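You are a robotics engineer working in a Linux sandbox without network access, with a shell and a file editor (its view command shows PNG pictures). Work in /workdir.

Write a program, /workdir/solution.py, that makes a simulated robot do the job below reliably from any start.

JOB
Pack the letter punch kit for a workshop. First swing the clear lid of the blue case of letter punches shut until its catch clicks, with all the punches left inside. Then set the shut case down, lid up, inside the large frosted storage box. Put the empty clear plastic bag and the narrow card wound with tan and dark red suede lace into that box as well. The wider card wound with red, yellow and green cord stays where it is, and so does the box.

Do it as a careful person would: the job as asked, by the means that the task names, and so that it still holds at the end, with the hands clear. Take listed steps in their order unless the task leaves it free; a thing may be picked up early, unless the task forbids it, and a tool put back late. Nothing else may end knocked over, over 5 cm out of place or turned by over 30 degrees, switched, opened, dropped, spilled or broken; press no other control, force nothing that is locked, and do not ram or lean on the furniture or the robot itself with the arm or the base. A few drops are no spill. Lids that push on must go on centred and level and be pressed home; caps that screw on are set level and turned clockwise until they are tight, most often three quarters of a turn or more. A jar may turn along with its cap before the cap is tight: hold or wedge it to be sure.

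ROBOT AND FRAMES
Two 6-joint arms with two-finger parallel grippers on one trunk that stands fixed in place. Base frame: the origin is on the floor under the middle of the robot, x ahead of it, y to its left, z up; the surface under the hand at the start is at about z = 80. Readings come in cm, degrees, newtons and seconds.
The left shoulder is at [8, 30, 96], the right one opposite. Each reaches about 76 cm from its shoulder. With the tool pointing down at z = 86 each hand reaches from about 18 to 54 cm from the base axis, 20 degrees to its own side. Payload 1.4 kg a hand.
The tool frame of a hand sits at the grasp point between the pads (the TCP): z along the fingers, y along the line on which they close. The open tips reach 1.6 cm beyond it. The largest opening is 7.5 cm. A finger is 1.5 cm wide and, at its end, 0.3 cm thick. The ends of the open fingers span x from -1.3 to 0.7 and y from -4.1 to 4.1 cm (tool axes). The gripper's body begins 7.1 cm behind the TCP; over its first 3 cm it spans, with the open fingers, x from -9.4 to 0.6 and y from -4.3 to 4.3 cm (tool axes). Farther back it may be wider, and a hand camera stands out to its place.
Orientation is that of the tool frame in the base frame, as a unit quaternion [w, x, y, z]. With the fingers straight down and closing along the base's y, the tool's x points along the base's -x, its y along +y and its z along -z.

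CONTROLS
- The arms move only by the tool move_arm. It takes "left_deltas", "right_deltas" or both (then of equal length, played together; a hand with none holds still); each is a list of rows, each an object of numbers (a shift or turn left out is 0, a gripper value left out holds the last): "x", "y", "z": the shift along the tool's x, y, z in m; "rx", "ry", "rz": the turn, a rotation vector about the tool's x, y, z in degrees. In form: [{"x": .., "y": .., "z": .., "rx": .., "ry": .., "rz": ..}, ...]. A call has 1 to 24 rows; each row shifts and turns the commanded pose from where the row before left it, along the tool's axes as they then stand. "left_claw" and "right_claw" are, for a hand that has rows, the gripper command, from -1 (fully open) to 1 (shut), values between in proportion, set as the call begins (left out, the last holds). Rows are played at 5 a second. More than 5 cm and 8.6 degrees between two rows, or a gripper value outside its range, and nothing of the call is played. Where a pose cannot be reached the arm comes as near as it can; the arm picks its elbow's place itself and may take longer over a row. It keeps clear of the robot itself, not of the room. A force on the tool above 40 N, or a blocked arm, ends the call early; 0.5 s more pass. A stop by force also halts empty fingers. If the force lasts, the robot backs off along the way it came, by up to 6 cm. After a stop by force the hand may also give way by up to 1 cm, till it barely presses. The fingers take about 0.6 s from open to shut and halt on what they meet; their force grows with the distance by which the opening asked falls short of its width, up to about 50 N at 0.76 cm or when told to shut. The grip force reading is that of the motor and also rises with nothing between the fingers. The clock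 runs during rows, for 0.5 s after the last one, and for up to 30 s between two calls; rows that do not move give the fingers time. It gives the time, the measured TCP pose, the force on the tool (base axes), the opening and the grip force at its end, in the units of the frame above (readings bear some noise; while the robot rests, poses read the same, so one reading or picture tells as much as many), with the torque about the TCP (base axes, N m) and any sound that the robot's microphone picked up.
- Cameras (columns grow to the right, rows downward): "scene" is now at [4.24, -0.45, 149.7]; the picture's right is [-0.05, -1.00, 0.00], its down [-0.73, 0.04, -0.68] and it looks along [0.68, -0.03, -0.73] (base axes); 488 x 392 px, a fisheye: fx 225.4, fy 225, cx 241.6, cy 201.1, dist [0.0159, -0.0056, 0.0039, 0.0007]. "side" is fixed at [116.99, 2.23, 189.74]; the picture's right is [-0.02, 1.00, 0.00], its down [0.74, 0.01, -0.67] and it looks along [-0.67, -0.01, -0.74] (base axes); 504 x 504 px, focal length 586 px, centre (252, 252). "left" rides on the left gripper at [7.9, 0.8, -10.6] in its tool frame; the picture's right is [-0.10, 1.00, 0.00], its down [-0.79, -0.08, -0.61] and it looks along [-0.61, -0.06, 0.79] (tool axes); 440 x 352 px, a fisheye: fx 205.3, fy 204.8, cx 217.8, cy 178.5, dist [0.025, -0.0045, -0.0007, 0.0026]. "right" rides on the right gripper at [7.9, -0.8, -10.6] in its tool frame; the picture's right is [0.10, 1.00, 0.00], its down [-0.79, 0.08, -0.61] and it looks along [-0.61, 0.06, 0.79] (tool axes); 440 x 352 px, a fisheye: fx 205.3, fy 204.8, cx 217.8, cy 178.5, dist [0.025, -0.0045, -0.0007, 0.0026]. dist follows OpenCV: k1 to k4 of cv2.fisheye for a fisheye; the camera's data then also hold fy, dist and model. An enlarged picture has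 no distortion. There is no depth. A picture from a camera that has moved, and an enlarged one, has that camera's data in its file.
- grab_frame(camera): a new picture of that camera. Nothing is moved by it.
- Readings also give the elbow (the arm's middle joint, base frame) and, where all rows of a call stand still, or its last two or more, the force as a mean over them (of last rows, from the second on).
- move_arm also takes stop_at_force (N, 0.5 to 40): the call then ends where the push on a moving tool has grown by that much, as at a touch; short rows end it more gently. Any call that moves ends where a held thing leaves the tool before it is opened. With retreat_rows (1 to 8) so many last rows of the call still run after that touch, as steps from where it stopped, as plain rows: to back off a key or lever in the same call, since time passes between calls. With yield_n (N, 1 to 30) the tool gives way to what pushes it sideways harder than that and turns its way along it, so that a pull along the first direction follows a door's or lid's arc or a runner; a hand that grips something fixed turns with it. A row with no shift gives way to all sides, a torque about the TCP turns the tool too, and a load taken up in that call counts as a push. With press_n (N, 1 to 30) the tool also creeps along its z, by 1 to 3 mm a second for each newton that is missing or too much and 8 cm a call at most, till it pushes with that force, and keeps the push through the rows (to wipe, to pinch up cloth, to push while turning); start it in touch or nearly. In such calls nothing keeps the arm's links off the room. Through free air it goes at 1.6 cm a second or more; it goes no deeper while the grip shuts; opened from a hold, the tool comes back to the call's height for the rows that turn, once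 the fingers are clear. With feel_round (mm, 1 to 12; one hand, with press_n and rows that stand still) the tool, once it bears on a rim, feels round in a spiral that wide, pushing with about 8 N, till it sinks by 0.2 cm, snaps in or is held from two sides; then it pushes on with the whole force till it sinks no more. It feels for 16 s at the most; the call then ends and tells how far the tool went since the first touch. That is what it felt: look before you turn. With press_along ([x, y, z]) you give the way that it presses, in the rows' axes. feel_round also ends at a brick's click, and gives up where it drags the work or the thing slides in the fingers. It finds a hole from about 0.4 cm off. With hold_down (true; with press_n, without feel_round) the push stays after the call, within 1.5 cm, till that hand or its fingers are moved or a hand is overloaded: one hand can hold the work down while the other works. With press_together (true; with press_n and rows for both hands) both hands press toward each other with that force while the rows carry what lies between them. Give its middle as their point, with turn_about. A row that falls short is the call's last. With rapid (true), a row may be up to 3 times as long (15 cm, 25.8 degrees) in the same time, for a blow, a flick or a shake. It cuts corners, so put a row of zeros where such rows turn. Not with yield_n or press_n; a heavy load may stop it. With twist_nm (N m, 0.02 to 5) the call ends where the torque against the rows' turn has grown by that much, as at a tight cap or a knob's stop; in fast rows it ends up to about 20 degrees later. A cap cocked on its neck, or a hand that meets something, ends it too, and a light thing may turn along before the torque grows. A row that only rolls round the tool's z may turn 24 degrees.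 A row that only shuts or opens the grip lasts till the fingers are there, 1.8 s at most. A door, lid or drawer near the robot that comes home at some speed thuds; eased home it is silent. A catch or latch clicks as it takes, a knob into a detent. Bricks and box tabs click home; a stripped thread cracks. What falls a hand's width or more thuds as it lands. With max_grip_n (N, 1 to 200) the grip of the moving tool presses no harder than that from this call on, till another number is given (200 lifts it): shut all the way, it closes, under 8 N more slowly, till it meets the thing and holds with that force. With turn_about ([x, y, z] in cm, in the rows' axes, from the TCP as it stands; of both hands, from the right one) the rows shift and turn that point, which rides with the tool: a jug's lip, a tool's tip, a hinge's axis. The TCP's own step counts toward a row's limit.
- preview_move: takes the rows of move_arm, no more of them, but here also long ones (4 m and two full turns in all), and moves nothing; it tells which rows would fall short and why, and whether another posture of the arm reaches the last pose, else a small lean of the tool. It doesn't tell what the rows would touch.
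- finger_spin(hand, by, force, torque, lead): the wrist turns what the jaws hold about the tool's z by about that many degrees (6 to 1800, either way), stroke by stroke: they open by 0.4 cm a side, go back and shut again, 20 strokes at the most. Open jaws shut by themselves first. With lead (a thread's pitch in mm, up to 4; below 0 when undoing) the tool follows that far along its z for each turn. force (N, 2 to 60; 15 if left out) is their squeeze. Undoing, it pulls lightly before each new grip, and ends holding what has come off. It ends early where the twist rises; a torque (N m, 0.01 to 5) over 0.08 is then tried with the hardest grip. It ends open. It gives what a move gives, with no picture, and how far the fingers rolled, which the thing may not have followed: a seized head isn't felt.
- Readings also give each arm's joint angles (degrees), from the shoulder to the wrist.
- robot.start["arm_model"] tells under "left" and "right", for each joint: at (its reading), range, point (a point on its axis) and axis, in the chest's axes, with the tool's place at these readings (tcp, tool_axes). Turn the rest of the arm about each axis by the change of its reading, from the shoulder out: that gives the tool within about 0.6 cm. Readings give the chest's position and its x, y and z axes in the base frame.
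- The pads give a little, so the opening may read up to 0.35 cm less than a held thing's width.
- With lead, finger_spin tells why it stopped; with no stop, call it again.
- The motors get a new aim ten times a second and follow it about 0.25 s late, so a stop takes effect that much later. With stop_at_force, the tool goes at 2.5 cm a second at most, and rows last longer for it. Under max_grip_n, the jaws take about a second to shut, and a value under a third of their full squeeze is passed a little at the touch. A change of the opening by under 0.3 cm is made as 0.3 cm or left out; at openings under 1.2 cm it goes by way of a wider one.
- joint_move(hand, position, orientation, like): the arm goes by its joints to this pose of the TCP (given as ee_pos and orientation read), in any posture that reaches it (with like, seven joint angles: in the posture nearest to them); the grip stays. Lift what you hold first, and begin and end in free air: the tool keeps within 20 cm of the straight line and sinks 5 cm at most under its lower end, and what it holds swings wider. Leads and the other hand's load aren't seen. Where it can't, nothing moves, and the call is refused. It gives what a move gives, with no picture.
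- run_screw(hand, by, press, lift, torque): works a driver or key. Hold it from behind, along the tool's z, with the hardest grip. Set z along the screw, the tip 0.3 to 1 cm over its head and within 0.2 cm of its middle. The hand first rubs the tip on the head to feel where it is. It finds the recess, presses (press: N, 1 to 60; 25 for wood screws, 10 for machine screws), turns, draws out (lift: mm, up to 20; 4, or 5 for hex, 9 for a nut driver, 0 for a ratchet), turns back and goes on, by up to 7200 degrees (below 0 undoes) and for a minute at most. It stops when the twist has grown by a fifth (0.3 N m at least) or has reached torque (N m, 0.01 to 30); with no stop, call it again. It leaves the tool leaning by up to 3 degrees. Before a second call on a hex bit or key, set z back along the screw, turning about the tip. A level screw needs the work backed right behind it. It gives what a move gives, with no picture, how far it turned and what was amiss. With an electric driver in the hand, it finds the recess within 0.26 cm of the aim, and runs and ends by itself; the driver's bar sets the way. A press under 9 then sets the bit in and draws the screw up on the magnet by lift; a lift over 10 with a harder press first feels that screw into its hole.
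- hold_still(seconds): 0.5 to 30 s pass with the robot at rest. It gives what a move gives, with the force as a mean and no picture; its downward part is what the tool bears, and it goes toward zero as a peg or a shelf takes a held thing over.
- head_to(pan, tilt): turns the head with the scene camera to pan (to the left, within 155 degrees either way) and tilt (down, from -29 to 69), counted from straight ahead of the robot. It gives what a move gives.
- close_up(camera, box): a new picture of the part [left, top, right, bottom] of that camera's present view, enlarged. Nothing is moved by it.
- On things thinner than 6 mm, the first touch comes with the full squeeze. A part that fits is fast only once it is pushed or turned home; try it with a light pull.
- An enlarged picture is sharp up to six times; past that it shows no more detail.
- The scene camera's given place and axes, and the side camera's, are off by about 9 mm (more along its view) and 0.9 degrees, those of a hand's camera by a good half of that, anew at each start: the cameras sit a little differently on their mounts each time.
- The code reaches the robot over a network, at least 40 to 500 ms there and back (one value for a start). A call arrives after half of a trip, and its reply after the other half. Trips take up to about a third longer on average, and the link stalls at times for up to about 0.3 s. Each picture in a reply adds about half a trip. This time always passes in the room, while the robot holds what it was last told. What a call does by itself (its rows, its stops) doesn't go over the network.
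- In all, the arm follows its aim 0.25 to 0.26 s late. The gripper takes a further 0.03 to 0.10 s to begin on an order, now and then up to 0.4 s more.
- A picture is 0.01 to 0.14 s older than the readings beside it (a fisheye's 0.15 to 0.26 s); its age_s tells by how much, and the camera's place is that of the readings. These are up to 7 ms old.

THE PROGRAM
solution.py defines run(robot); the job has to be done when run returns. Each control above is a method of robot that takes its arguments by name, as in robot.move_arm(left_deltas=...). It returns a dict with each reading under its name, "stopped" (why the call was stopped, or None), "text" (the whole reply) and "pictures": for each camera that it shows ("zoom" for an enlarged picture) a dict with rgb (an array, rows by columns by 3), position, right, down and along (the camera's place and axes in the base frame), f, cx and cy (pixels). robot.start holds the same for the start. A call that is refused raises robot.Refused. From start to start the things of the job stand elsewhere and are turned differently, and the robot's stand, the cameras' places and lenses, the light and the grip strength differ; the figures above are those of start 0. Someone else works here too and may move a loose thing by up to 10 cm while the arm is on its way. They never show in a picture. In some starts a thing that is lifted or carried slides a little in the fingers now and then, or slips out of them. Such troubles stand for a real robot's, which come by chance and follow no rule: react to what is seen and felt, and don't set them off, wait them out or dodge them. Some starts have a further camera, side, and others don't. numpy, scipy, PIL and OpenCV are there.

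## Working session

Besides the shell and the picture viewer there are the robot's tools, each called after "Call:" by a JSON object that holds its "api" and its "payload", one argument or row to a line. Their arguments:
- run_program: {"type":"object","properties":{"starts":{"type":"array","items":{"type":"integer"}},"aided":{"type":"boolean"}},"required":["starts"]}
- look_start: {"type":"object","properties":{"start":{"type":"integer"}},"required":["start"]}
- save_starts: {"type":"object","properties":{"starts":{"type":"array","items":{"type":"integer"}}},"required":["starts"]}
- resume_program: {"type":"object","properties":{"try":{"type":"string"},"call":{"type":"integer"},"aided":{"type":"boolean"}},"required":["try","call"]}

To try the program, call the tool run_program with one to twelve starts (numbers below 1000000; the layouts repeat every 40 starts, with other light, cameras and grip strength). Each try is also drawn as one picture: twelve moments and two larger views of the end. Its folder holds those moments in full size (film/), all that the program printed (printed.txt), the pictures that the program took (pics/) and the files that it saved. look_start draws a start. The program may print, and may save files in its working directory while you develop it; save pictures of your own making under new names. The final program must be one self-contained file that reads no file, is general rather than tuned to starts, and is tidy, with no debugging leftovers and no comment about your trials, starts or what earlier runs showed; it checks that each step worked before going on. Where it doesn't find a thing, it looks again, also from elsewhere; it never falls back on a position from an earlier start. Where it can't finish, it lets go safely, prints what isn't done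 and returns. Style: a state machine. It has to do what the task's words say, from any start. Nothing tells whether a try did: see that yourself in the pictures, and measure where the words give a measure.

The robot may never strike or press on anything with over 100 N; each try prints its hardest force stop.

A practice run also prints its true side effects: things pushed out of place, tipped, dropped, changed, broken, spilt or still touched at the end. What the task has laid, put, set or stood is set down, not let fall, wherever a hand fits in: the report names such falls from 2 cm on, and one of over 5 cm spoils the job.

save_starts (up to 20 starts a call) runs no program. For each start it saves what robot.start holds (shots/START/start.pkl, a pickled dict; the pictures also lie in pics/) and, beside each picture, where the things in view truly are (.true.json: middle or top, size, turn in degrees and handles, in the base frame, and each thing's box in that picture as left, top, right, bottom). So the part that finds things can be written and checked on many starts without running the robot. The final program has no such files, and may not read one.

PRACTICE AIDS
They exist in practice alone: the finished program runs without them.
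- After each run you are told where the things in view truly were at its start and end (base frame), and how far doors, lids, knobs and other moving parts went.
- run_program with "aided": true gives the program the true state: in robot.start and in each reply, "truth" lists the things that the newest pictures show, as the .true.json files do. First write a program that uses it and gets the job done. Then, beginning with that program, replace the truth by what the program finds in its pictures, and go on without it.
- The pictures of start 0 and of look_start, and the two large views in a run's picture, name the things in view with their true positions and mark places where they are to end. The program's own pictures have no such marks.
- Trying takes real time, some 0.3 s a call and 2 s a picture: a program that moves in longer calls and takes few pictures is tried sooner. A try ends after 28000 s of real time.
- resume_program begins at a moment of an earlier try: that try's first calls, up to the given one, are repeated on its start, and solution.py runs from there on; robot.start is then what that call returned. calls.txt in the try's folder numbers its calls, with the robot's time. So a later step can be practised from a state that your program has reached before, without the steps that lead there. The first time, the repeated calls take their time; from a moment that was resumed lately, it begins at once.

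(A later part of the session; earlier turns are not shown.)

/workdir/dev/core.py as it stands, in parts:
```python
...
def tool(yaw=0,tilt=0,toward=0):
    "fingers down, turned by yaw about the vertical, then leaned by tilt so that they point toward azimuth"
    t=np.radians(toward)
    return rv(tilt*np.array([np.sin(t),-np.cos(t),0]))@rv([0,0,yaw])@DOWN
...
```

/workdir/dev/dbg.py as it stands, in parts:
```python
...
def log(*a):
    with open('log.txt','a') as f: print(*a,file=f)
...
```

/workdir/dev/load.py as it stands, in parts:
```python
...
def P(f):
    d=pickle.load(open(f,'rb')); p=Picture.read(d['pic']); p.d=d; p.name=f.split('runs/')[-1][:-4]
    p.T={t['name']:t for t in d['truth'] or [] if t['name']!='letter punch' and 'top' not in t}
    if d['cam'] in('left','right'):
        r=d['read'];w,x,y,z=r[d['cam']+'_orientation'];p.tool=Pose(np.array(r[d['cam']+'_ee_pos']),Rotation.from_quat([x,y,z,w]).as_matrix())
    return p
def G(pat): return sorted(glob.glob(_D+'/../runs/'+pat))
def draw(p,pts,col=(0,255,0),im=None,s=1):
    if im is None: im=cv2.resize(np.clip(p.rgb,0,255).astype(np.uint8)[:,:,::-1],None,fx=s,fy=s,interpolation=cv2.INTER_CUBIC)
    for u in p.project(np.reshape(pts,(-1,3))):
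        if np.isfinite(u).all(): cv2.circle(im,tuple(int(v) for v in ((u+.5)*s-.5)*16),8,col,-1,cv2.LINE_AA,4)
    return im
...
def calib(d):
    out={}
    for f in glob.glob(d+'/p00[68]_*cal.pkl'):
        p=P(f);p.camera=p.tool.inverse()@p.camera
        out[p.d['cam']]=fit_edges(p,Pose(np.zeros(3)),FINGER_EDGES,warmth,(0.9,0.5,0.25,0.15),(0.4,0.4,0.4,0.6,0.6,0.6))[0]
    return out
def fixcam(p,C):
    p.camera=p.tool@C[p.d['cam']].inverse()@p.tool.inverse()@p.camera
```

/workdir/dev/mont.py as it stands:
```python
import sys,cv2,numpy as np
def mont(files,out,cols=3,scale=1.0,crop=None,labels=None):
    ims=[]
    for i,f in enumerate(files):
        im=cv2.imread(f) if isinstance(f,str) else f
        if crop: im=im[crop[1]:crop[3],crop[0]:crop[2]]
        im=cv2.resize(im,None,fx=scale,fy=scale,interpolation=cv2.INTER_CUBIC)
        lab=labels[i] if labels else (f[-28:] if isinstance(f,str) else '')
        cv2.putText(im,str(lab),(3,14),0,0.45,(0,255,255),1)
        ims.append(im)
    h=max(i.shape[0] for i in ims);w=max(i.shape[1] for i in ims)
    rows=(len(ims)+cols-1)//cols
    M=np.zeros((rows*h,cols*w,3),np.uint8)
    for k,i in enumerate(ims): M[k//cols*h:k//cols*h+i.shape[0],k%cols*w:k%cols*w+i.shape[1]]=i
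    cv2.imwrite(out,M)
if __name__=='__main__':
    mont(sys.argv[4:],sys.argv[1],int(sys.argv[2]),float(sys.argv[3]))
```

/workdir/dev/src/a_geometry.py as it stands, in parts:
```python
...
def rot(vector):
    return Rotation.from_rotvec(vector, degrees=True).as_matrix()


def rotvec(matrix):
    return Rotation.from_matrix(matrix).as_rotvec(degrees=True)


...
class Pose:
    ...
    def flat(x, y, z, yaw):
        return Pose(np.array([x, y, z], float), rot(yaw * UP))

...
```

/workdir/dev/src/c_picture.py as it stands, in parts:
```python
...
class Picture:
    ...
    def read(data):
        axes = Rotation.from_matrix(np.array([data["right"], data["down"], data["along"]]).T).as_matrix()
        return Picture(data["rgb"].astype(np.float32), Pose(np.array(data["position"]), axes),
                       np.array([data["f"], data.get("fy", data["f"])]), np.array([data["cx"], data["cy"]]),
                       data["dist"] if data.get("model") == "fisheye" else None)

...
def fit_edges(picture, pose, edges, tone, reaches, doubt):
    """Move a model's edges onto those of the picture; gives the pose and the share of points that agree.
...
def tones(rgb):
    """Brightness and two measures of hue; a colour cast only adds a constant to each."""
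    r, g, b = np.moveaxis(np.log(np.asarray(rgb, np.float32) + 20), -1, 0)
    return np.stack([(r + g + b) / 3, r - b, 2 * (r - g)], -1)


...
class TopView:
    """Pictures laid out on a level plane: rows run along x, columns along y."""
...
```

View /workdir/view/a.png

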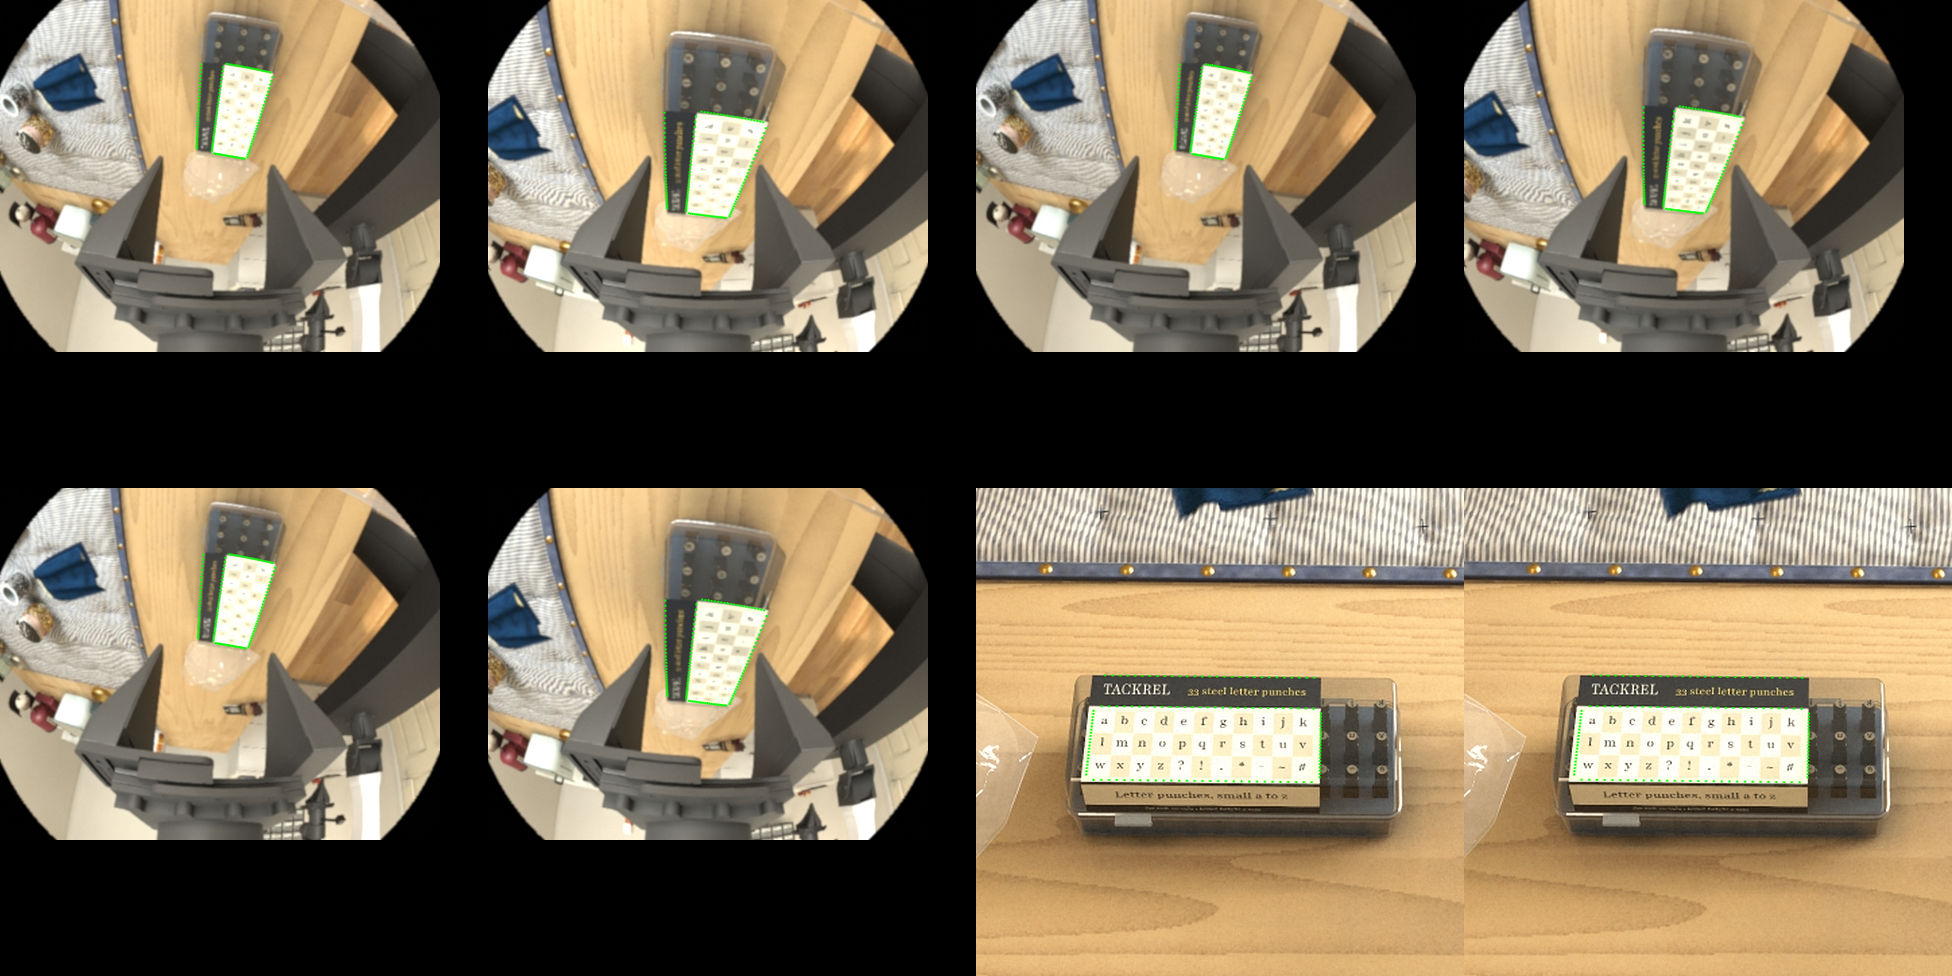

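```bash
cd /workdir/dev; ls ../runs/006_start0; python3 - <<'E'
import pickle
d=pickle.load(open('../runs/006_start0/z89.pkl','rb'));print(type(d),d.keys() if hasattr(d,'keys') else len(d))
E
grep -n "def pic" -A8 core.py
```

```text
c1.pkl
c1.png
c2.pkl
c2.png
c3.pkl
c3.png
c4.pkl
c4.png
c5.pkl
c5.png
c6.pkl
c6.png
c7.pkl
c7.png
c8.pkl
c8.png
calls.txt
film
film.png
h95.pkl
h95.png
o1.pkl
o1.png
o2.pkl
o2.png
pics
printed.txt
s0.pkl
s0.png
solution.py
z83.3.pkl
z83.3.png
z84.5.pkl
z84.5.png
z86.pkl
z86.png
z88.pkl
z88.png
z89.pkl
z89.png
z91.pkl
z91.png
z95.pkl
z95.png
zl.pkl
zl.png
zl2.pkl
zl2.png
zs.pkl
zs.png
<class 'dict'> dict_keys(['pic', 'read', 'truth'])
87:    def pic(s,cam,name,box=None):
88-        r=s.call('grab_frame',camera=cam) if box is None else s.call('close_up',camera=cam,box=[int(b) for b in box])
89-        p=list(r['pictures'].values())[0]
90-        cv2.imwrite(name+'.png',p['rgb'][:,:,::-1])
91-        pickle.dump({'pic':p,'read':{k:v for k,v in s.r.items() if k not in('pictures','text')},'truth':r.get('truth')},open(name+'.pkl','wb'))
92-        return p
93-    def zoom(s,cam,name,P,half):
94-        base=s.robot.start['pictures'][cam] if cam=='side' else s.scene
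95-        u=project(base,np.array([P]))[0]
```

```bash
cd /workdir/dev; cat > t_lab2.py <<'E'
from load import *
def P6(n):
    d=pickle.load(open(f'../runs/006_start0/{n}.pkl','rb'));p=Picture.read(d['pic']);r=d['read'];w,x,y,z=r['right_orientation']
    p.tool=Pose(np.array(r['right_ee_pos']),Rotation.from_quat([x,y,z,w]).as_matrix());p.d={'cam':'right'};p.name=n;return p
C=calib(G('009_start0')[0]);ims=[]
for n in('z95','z91','z89','z88','z86','z84.5','z83.3','zs'):
    p=P6(n);fixcam(p,C)
    q=Pose.flat(42.2,6.3,80.4,-1)@Pose(np.array([0,1.5,LID_TOP]));E=LABEL_EDGES.copy();E[:,0]-=[0,1.5,LID_TOP]
    for tone in (whiteness,lambda c:(c/255)**2.2@np.float32([.2,.2,.6])):
        r,a=fit_edges(p,q,E,tone,(1.0,0.7,0.4,0.2,0.15),(1,1,1,4,4,4));r=r@Pose(-np.array([0,1.5,LID_TOP]))
        S=rotvec(r.R);S[2]=0;lv=p.tool.p+rot(-S)@(r.p-p.tool.p)
        print(n,r.p.round(2),rotvec(r.R).round(1),round(a,2),p.tool.p,lv.round(2))
    pg=np.array([(x,y,5.0) for x in(-2,0,2) for y in(-7.5,-6,-4.5)])
    ims.append(draw(p,r(pg),(0,0,255),draw(p,r(LABEL_EDGES[:,0]),s=1.5),s=1.5))
mont([ims[i] for i in(0,2,4,7)],'../view/a.png',2,1,labels=['']*24)
E
python3 t_lab2.py
```

```text
z95 [42.26  6.52 80.82] [ 2.7 -0.1 -1.1] 0.76 [42.7   4.95 95.54] [42.24  5.83 80.76]
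z95 [42.28  6.63 80.71] [ 2.8 -0.5 -1. ] 0.81 [42.7   4.95 95.54] [42.14  5.9  80.65]
z91 [42.76  7.28 79.82] [ 6.9 -3.7 -1.5] 0.42 [44.75  6.93 92.45] [41.95  5.77 80.03]
z91 [42.79  7.24 79.85] [ 6.6 -3.9 -1.5] 0.4 [44.75  6.93 92.45] [41.94  5.79 80.06]
z89 [41.5   5.98 80.13] [ 2.   3.1 -1.3] 0.86 [42.34  4.7  88.39] [41.95  5.68 80.05]
z89 [41.77  5.93 80.23] [ 1.9  0.2 -1.3] 0.76 [42.34  4.7  88.39] [41.8   5.66 80.2 ]
z88 [42.08  6.33 80.6 ] [ 3.   1.3 -1.3] 0.84 [42.36  4.81 87.56] [42.24  5.97 80.53]
z88 [42.28  6.3  80.69] [ 3.  -0.9 -1.4] 0.72 [42.36  4.81 87.56] [42.17  5.94 80.62]
z86 [42.09  6.12 80.56] [ 2.6  0.2 -1.3] 0.77 [42.19  4.81 85.7 ] [42.11  5.88 80.5 ]
z86 [42.21  6.17 80.59] [ 2.9 -1.1 -1.4] 0.69 [42.19  4.81 85.7 ] [42.11  5.91 80.53]
z84.5 [42.1   6.01 80.52] [ 2.3  0.  -1.2] 0.71 [42.23  4.91 84.46] [42.1   5.86 80.48]
z84.5 [42.28  6.14 80.62] [ 3.3 -1.7 -1.6] 0.69 [42.23  4.91 84.46] [42.16  5.91 80.56]
z83.3 [42.11  6.02 80.56] [ 2.7 -0.4 -1.1] 0.53 [42.22  5.01 83.29] [42.09  5.88 80.51]
z83.3 [42.21  6.11 80.61] [ 3.4 -1.4 -1.6] 0.5 [42.22  5.01 83.29] [42.14  5.95 80.55]
zs [42.18  5.99 80.56] [ 2.7 -0.4 -0.9] 0.54 [42.16  4.97 83.19] [42.16  5.86 80.51]
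zs [42.24  6.08 80.58] [ 3.2 -1.1 -1.3] 0.48 [42.16  4.97 83.19] [42.2   5.94 80.52]
```

View /workdir/view/a.png

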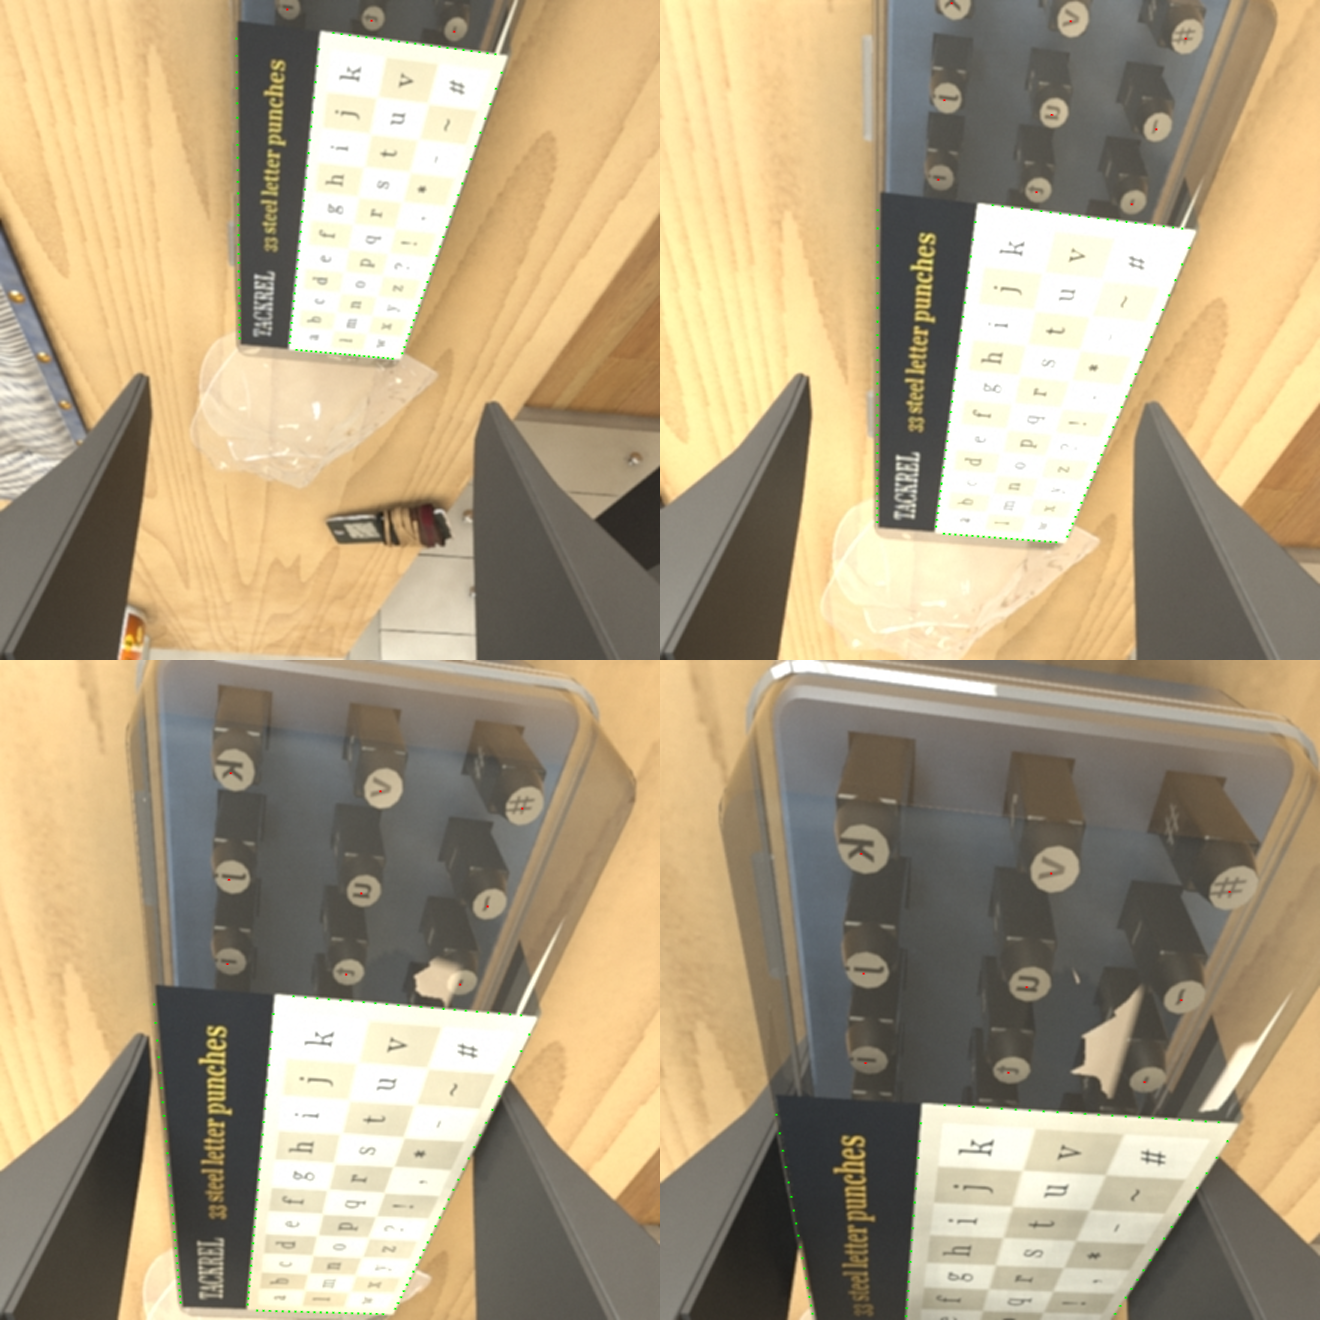

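```bash
cd /workdir/dev
cat > t_top.py <<'E'
from load import *
ims=[]
for d in G('010_*')[::2]:
    ps=[P(f) for f in sorted(glob.glob(d+'/p01[123]_*.pkl'))]
    v=TopView([ps[1],ps[0],ps[2]],(16,-85),(70,75),80,0.2)
    ims.append(v.rgb[::-1,::-1,::-1].astype(np.uint8))
cv2.imwrite('../view/a.png',np.vstack([np.hstack(ims[i:i+2]) for i in(0,2,4)]))
E
python3 t_top.py
```

```text
(no output)
```

View /workdir/view/a.png

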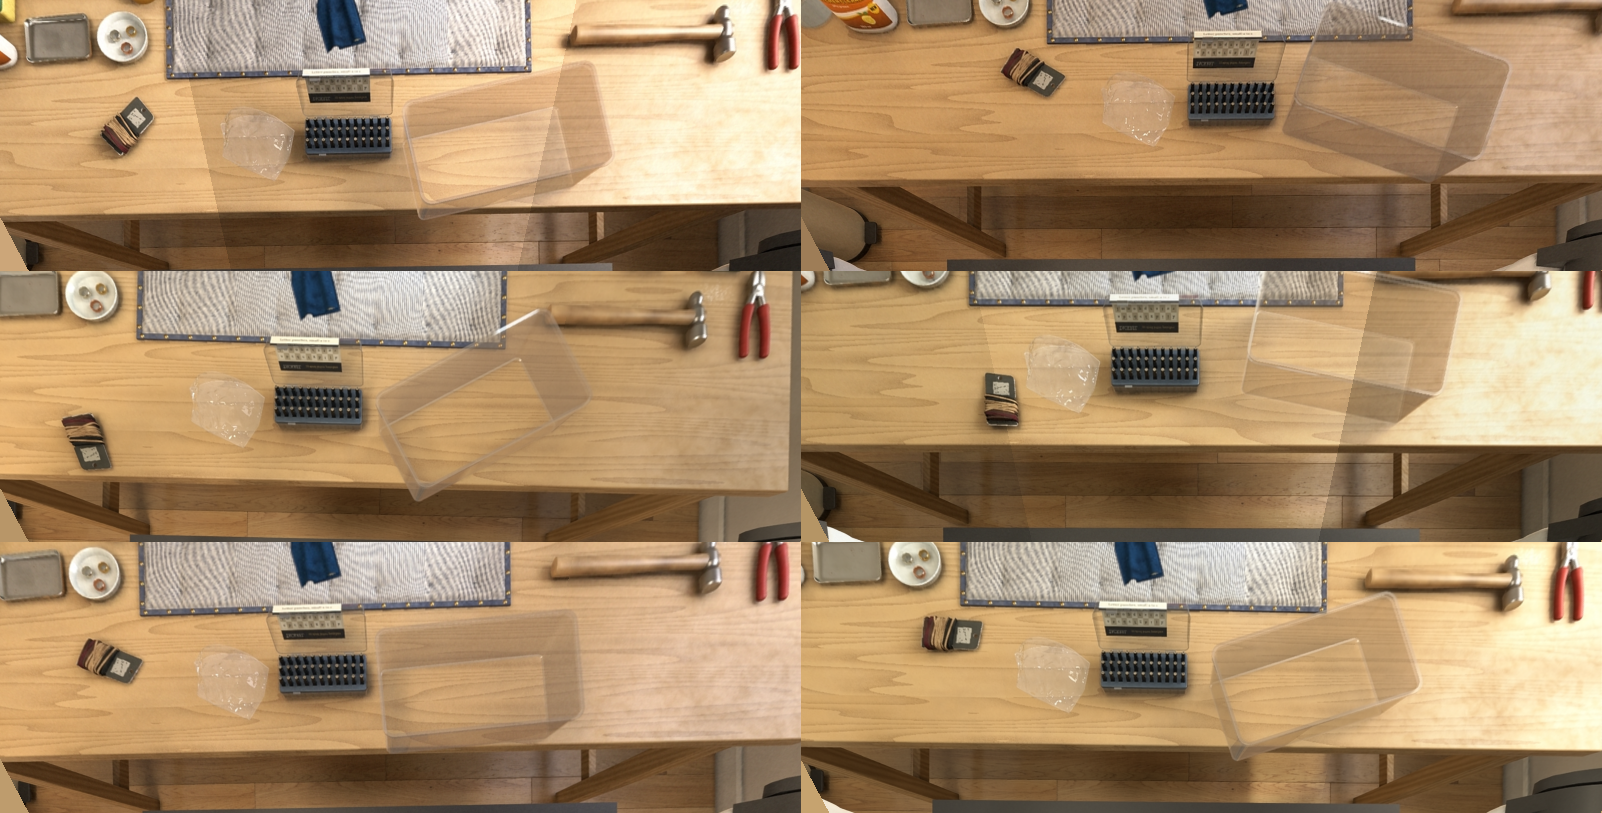

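```bash
cd /workdir/dev; cat > t_top.py <<'E'
from load import *
ims=[]
for d in G('010_*')[1::2]:
    ps=[P(f) for f in sorted(glob.glob(d+'/p01[0123]_*.pkl'))]
    v=TopView(ps[:1],(16,-80),(70,70),80,0.25)
    t=tones(v.rgb);w=np.median(t[40:160].reshape(-1,3),0)
    a=v.rgb[::-1,::-1,::-1].astype(np.uint8)
    h=np.clip(128-(t[::-1,::-1,1]/w[1]-1)*400,0,255).astype(np.uint8)
    bl=np.log(v.rgb[::-1,::-1,2]+20);b=np.clip(128+(bl-np.median(bl[60:170]))*400,0,255).astype(np.uint8)
    ims.append(np.hstack([a,np.dstack([h]*3),np.dstack([b]*3)]))
cv2.imwrite('../view/a.png',np.vstack(ims))
E
python3 t_top.py
```

```text
(no output)
```

View /workdir/view/a.png

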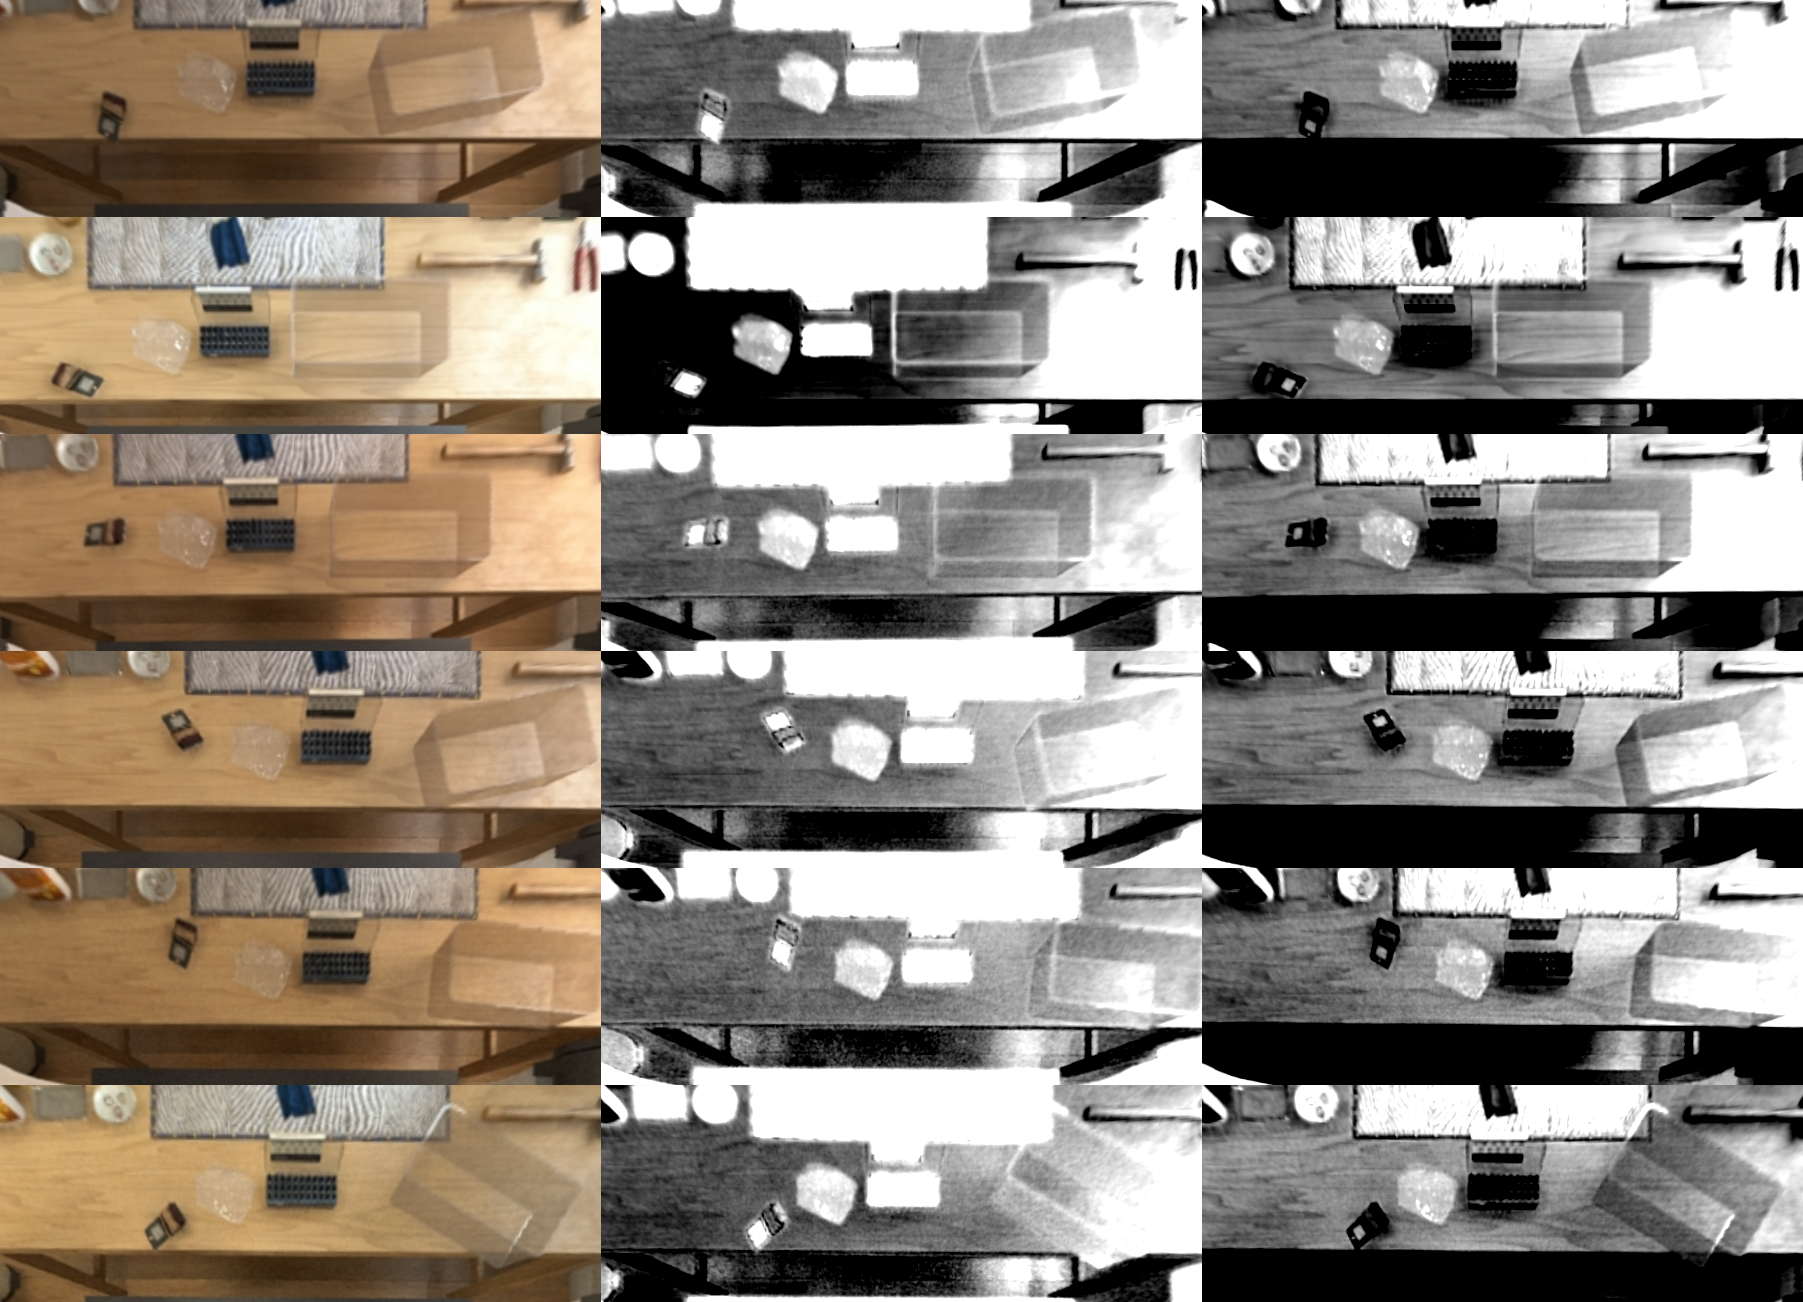

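```bash
cd /workdir/dev; cat > t_box0.py <<'E'
from load import *
ims=[]
for f in G('010_*/p015_*box.pkl'):
    p=P(f);r=np.log(p.rgb[...,0]+20);r=r-cv2.GaussianBlur(r,(0,0),25)
    ims.append(np.dstack([np.clip(128+r*700,0,255).astype(np.uint8)]*3)[60:430])
mont(ims,'../view/a.png',4,0.95,labels=['']*24)
im=cv2.imread('../view/a.png');cv2.imwrite('../view/a.png',im)
E
python3 t_box0.py; cat mont.py
```

```text
import sys,cv2,numpy as np
def mont(files,out,cols=3,scale=1.0,crop=None,labels=None):
    ims=[]
    for i,f in enumerate(files):
        im=cv2.imread(f) if isinstance(f,str) else f
        if crop: im=im[crop[1]:crop[3],crop[0]:crop[2]]
        im=cv2.resize(im,None,fx=scale,fy=scale,interpolation=cv2.INTER_CUBIC)
        lab=labels[i] if labels else (f[-28:] if isinstance(f,str) else '')
        cv2.putText(im,str(lab),(3,14),0,0.45,(0,255,255),1)
        ims.append(im)
    h=max(i.shape[0] for i in ims);w=max(i.shape[1] for i in ims)
    rows=(len(ims)+cols-1)//cols
    M=np.zeros((rows*h,cols*w,3),np.uint8)
    for k,i in enumerate(ims): M[k//cols*h:k//cols*h+i.shape[0],k%cols*w:k%cols*w+i.shape[1]]=i
    cv2.imwrite(out,M)
if __name__=='__main__':
    mont(sys.argv[4:],sys.argv[1],int(sys.argv[2]),float(sys.argv[3]))
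```

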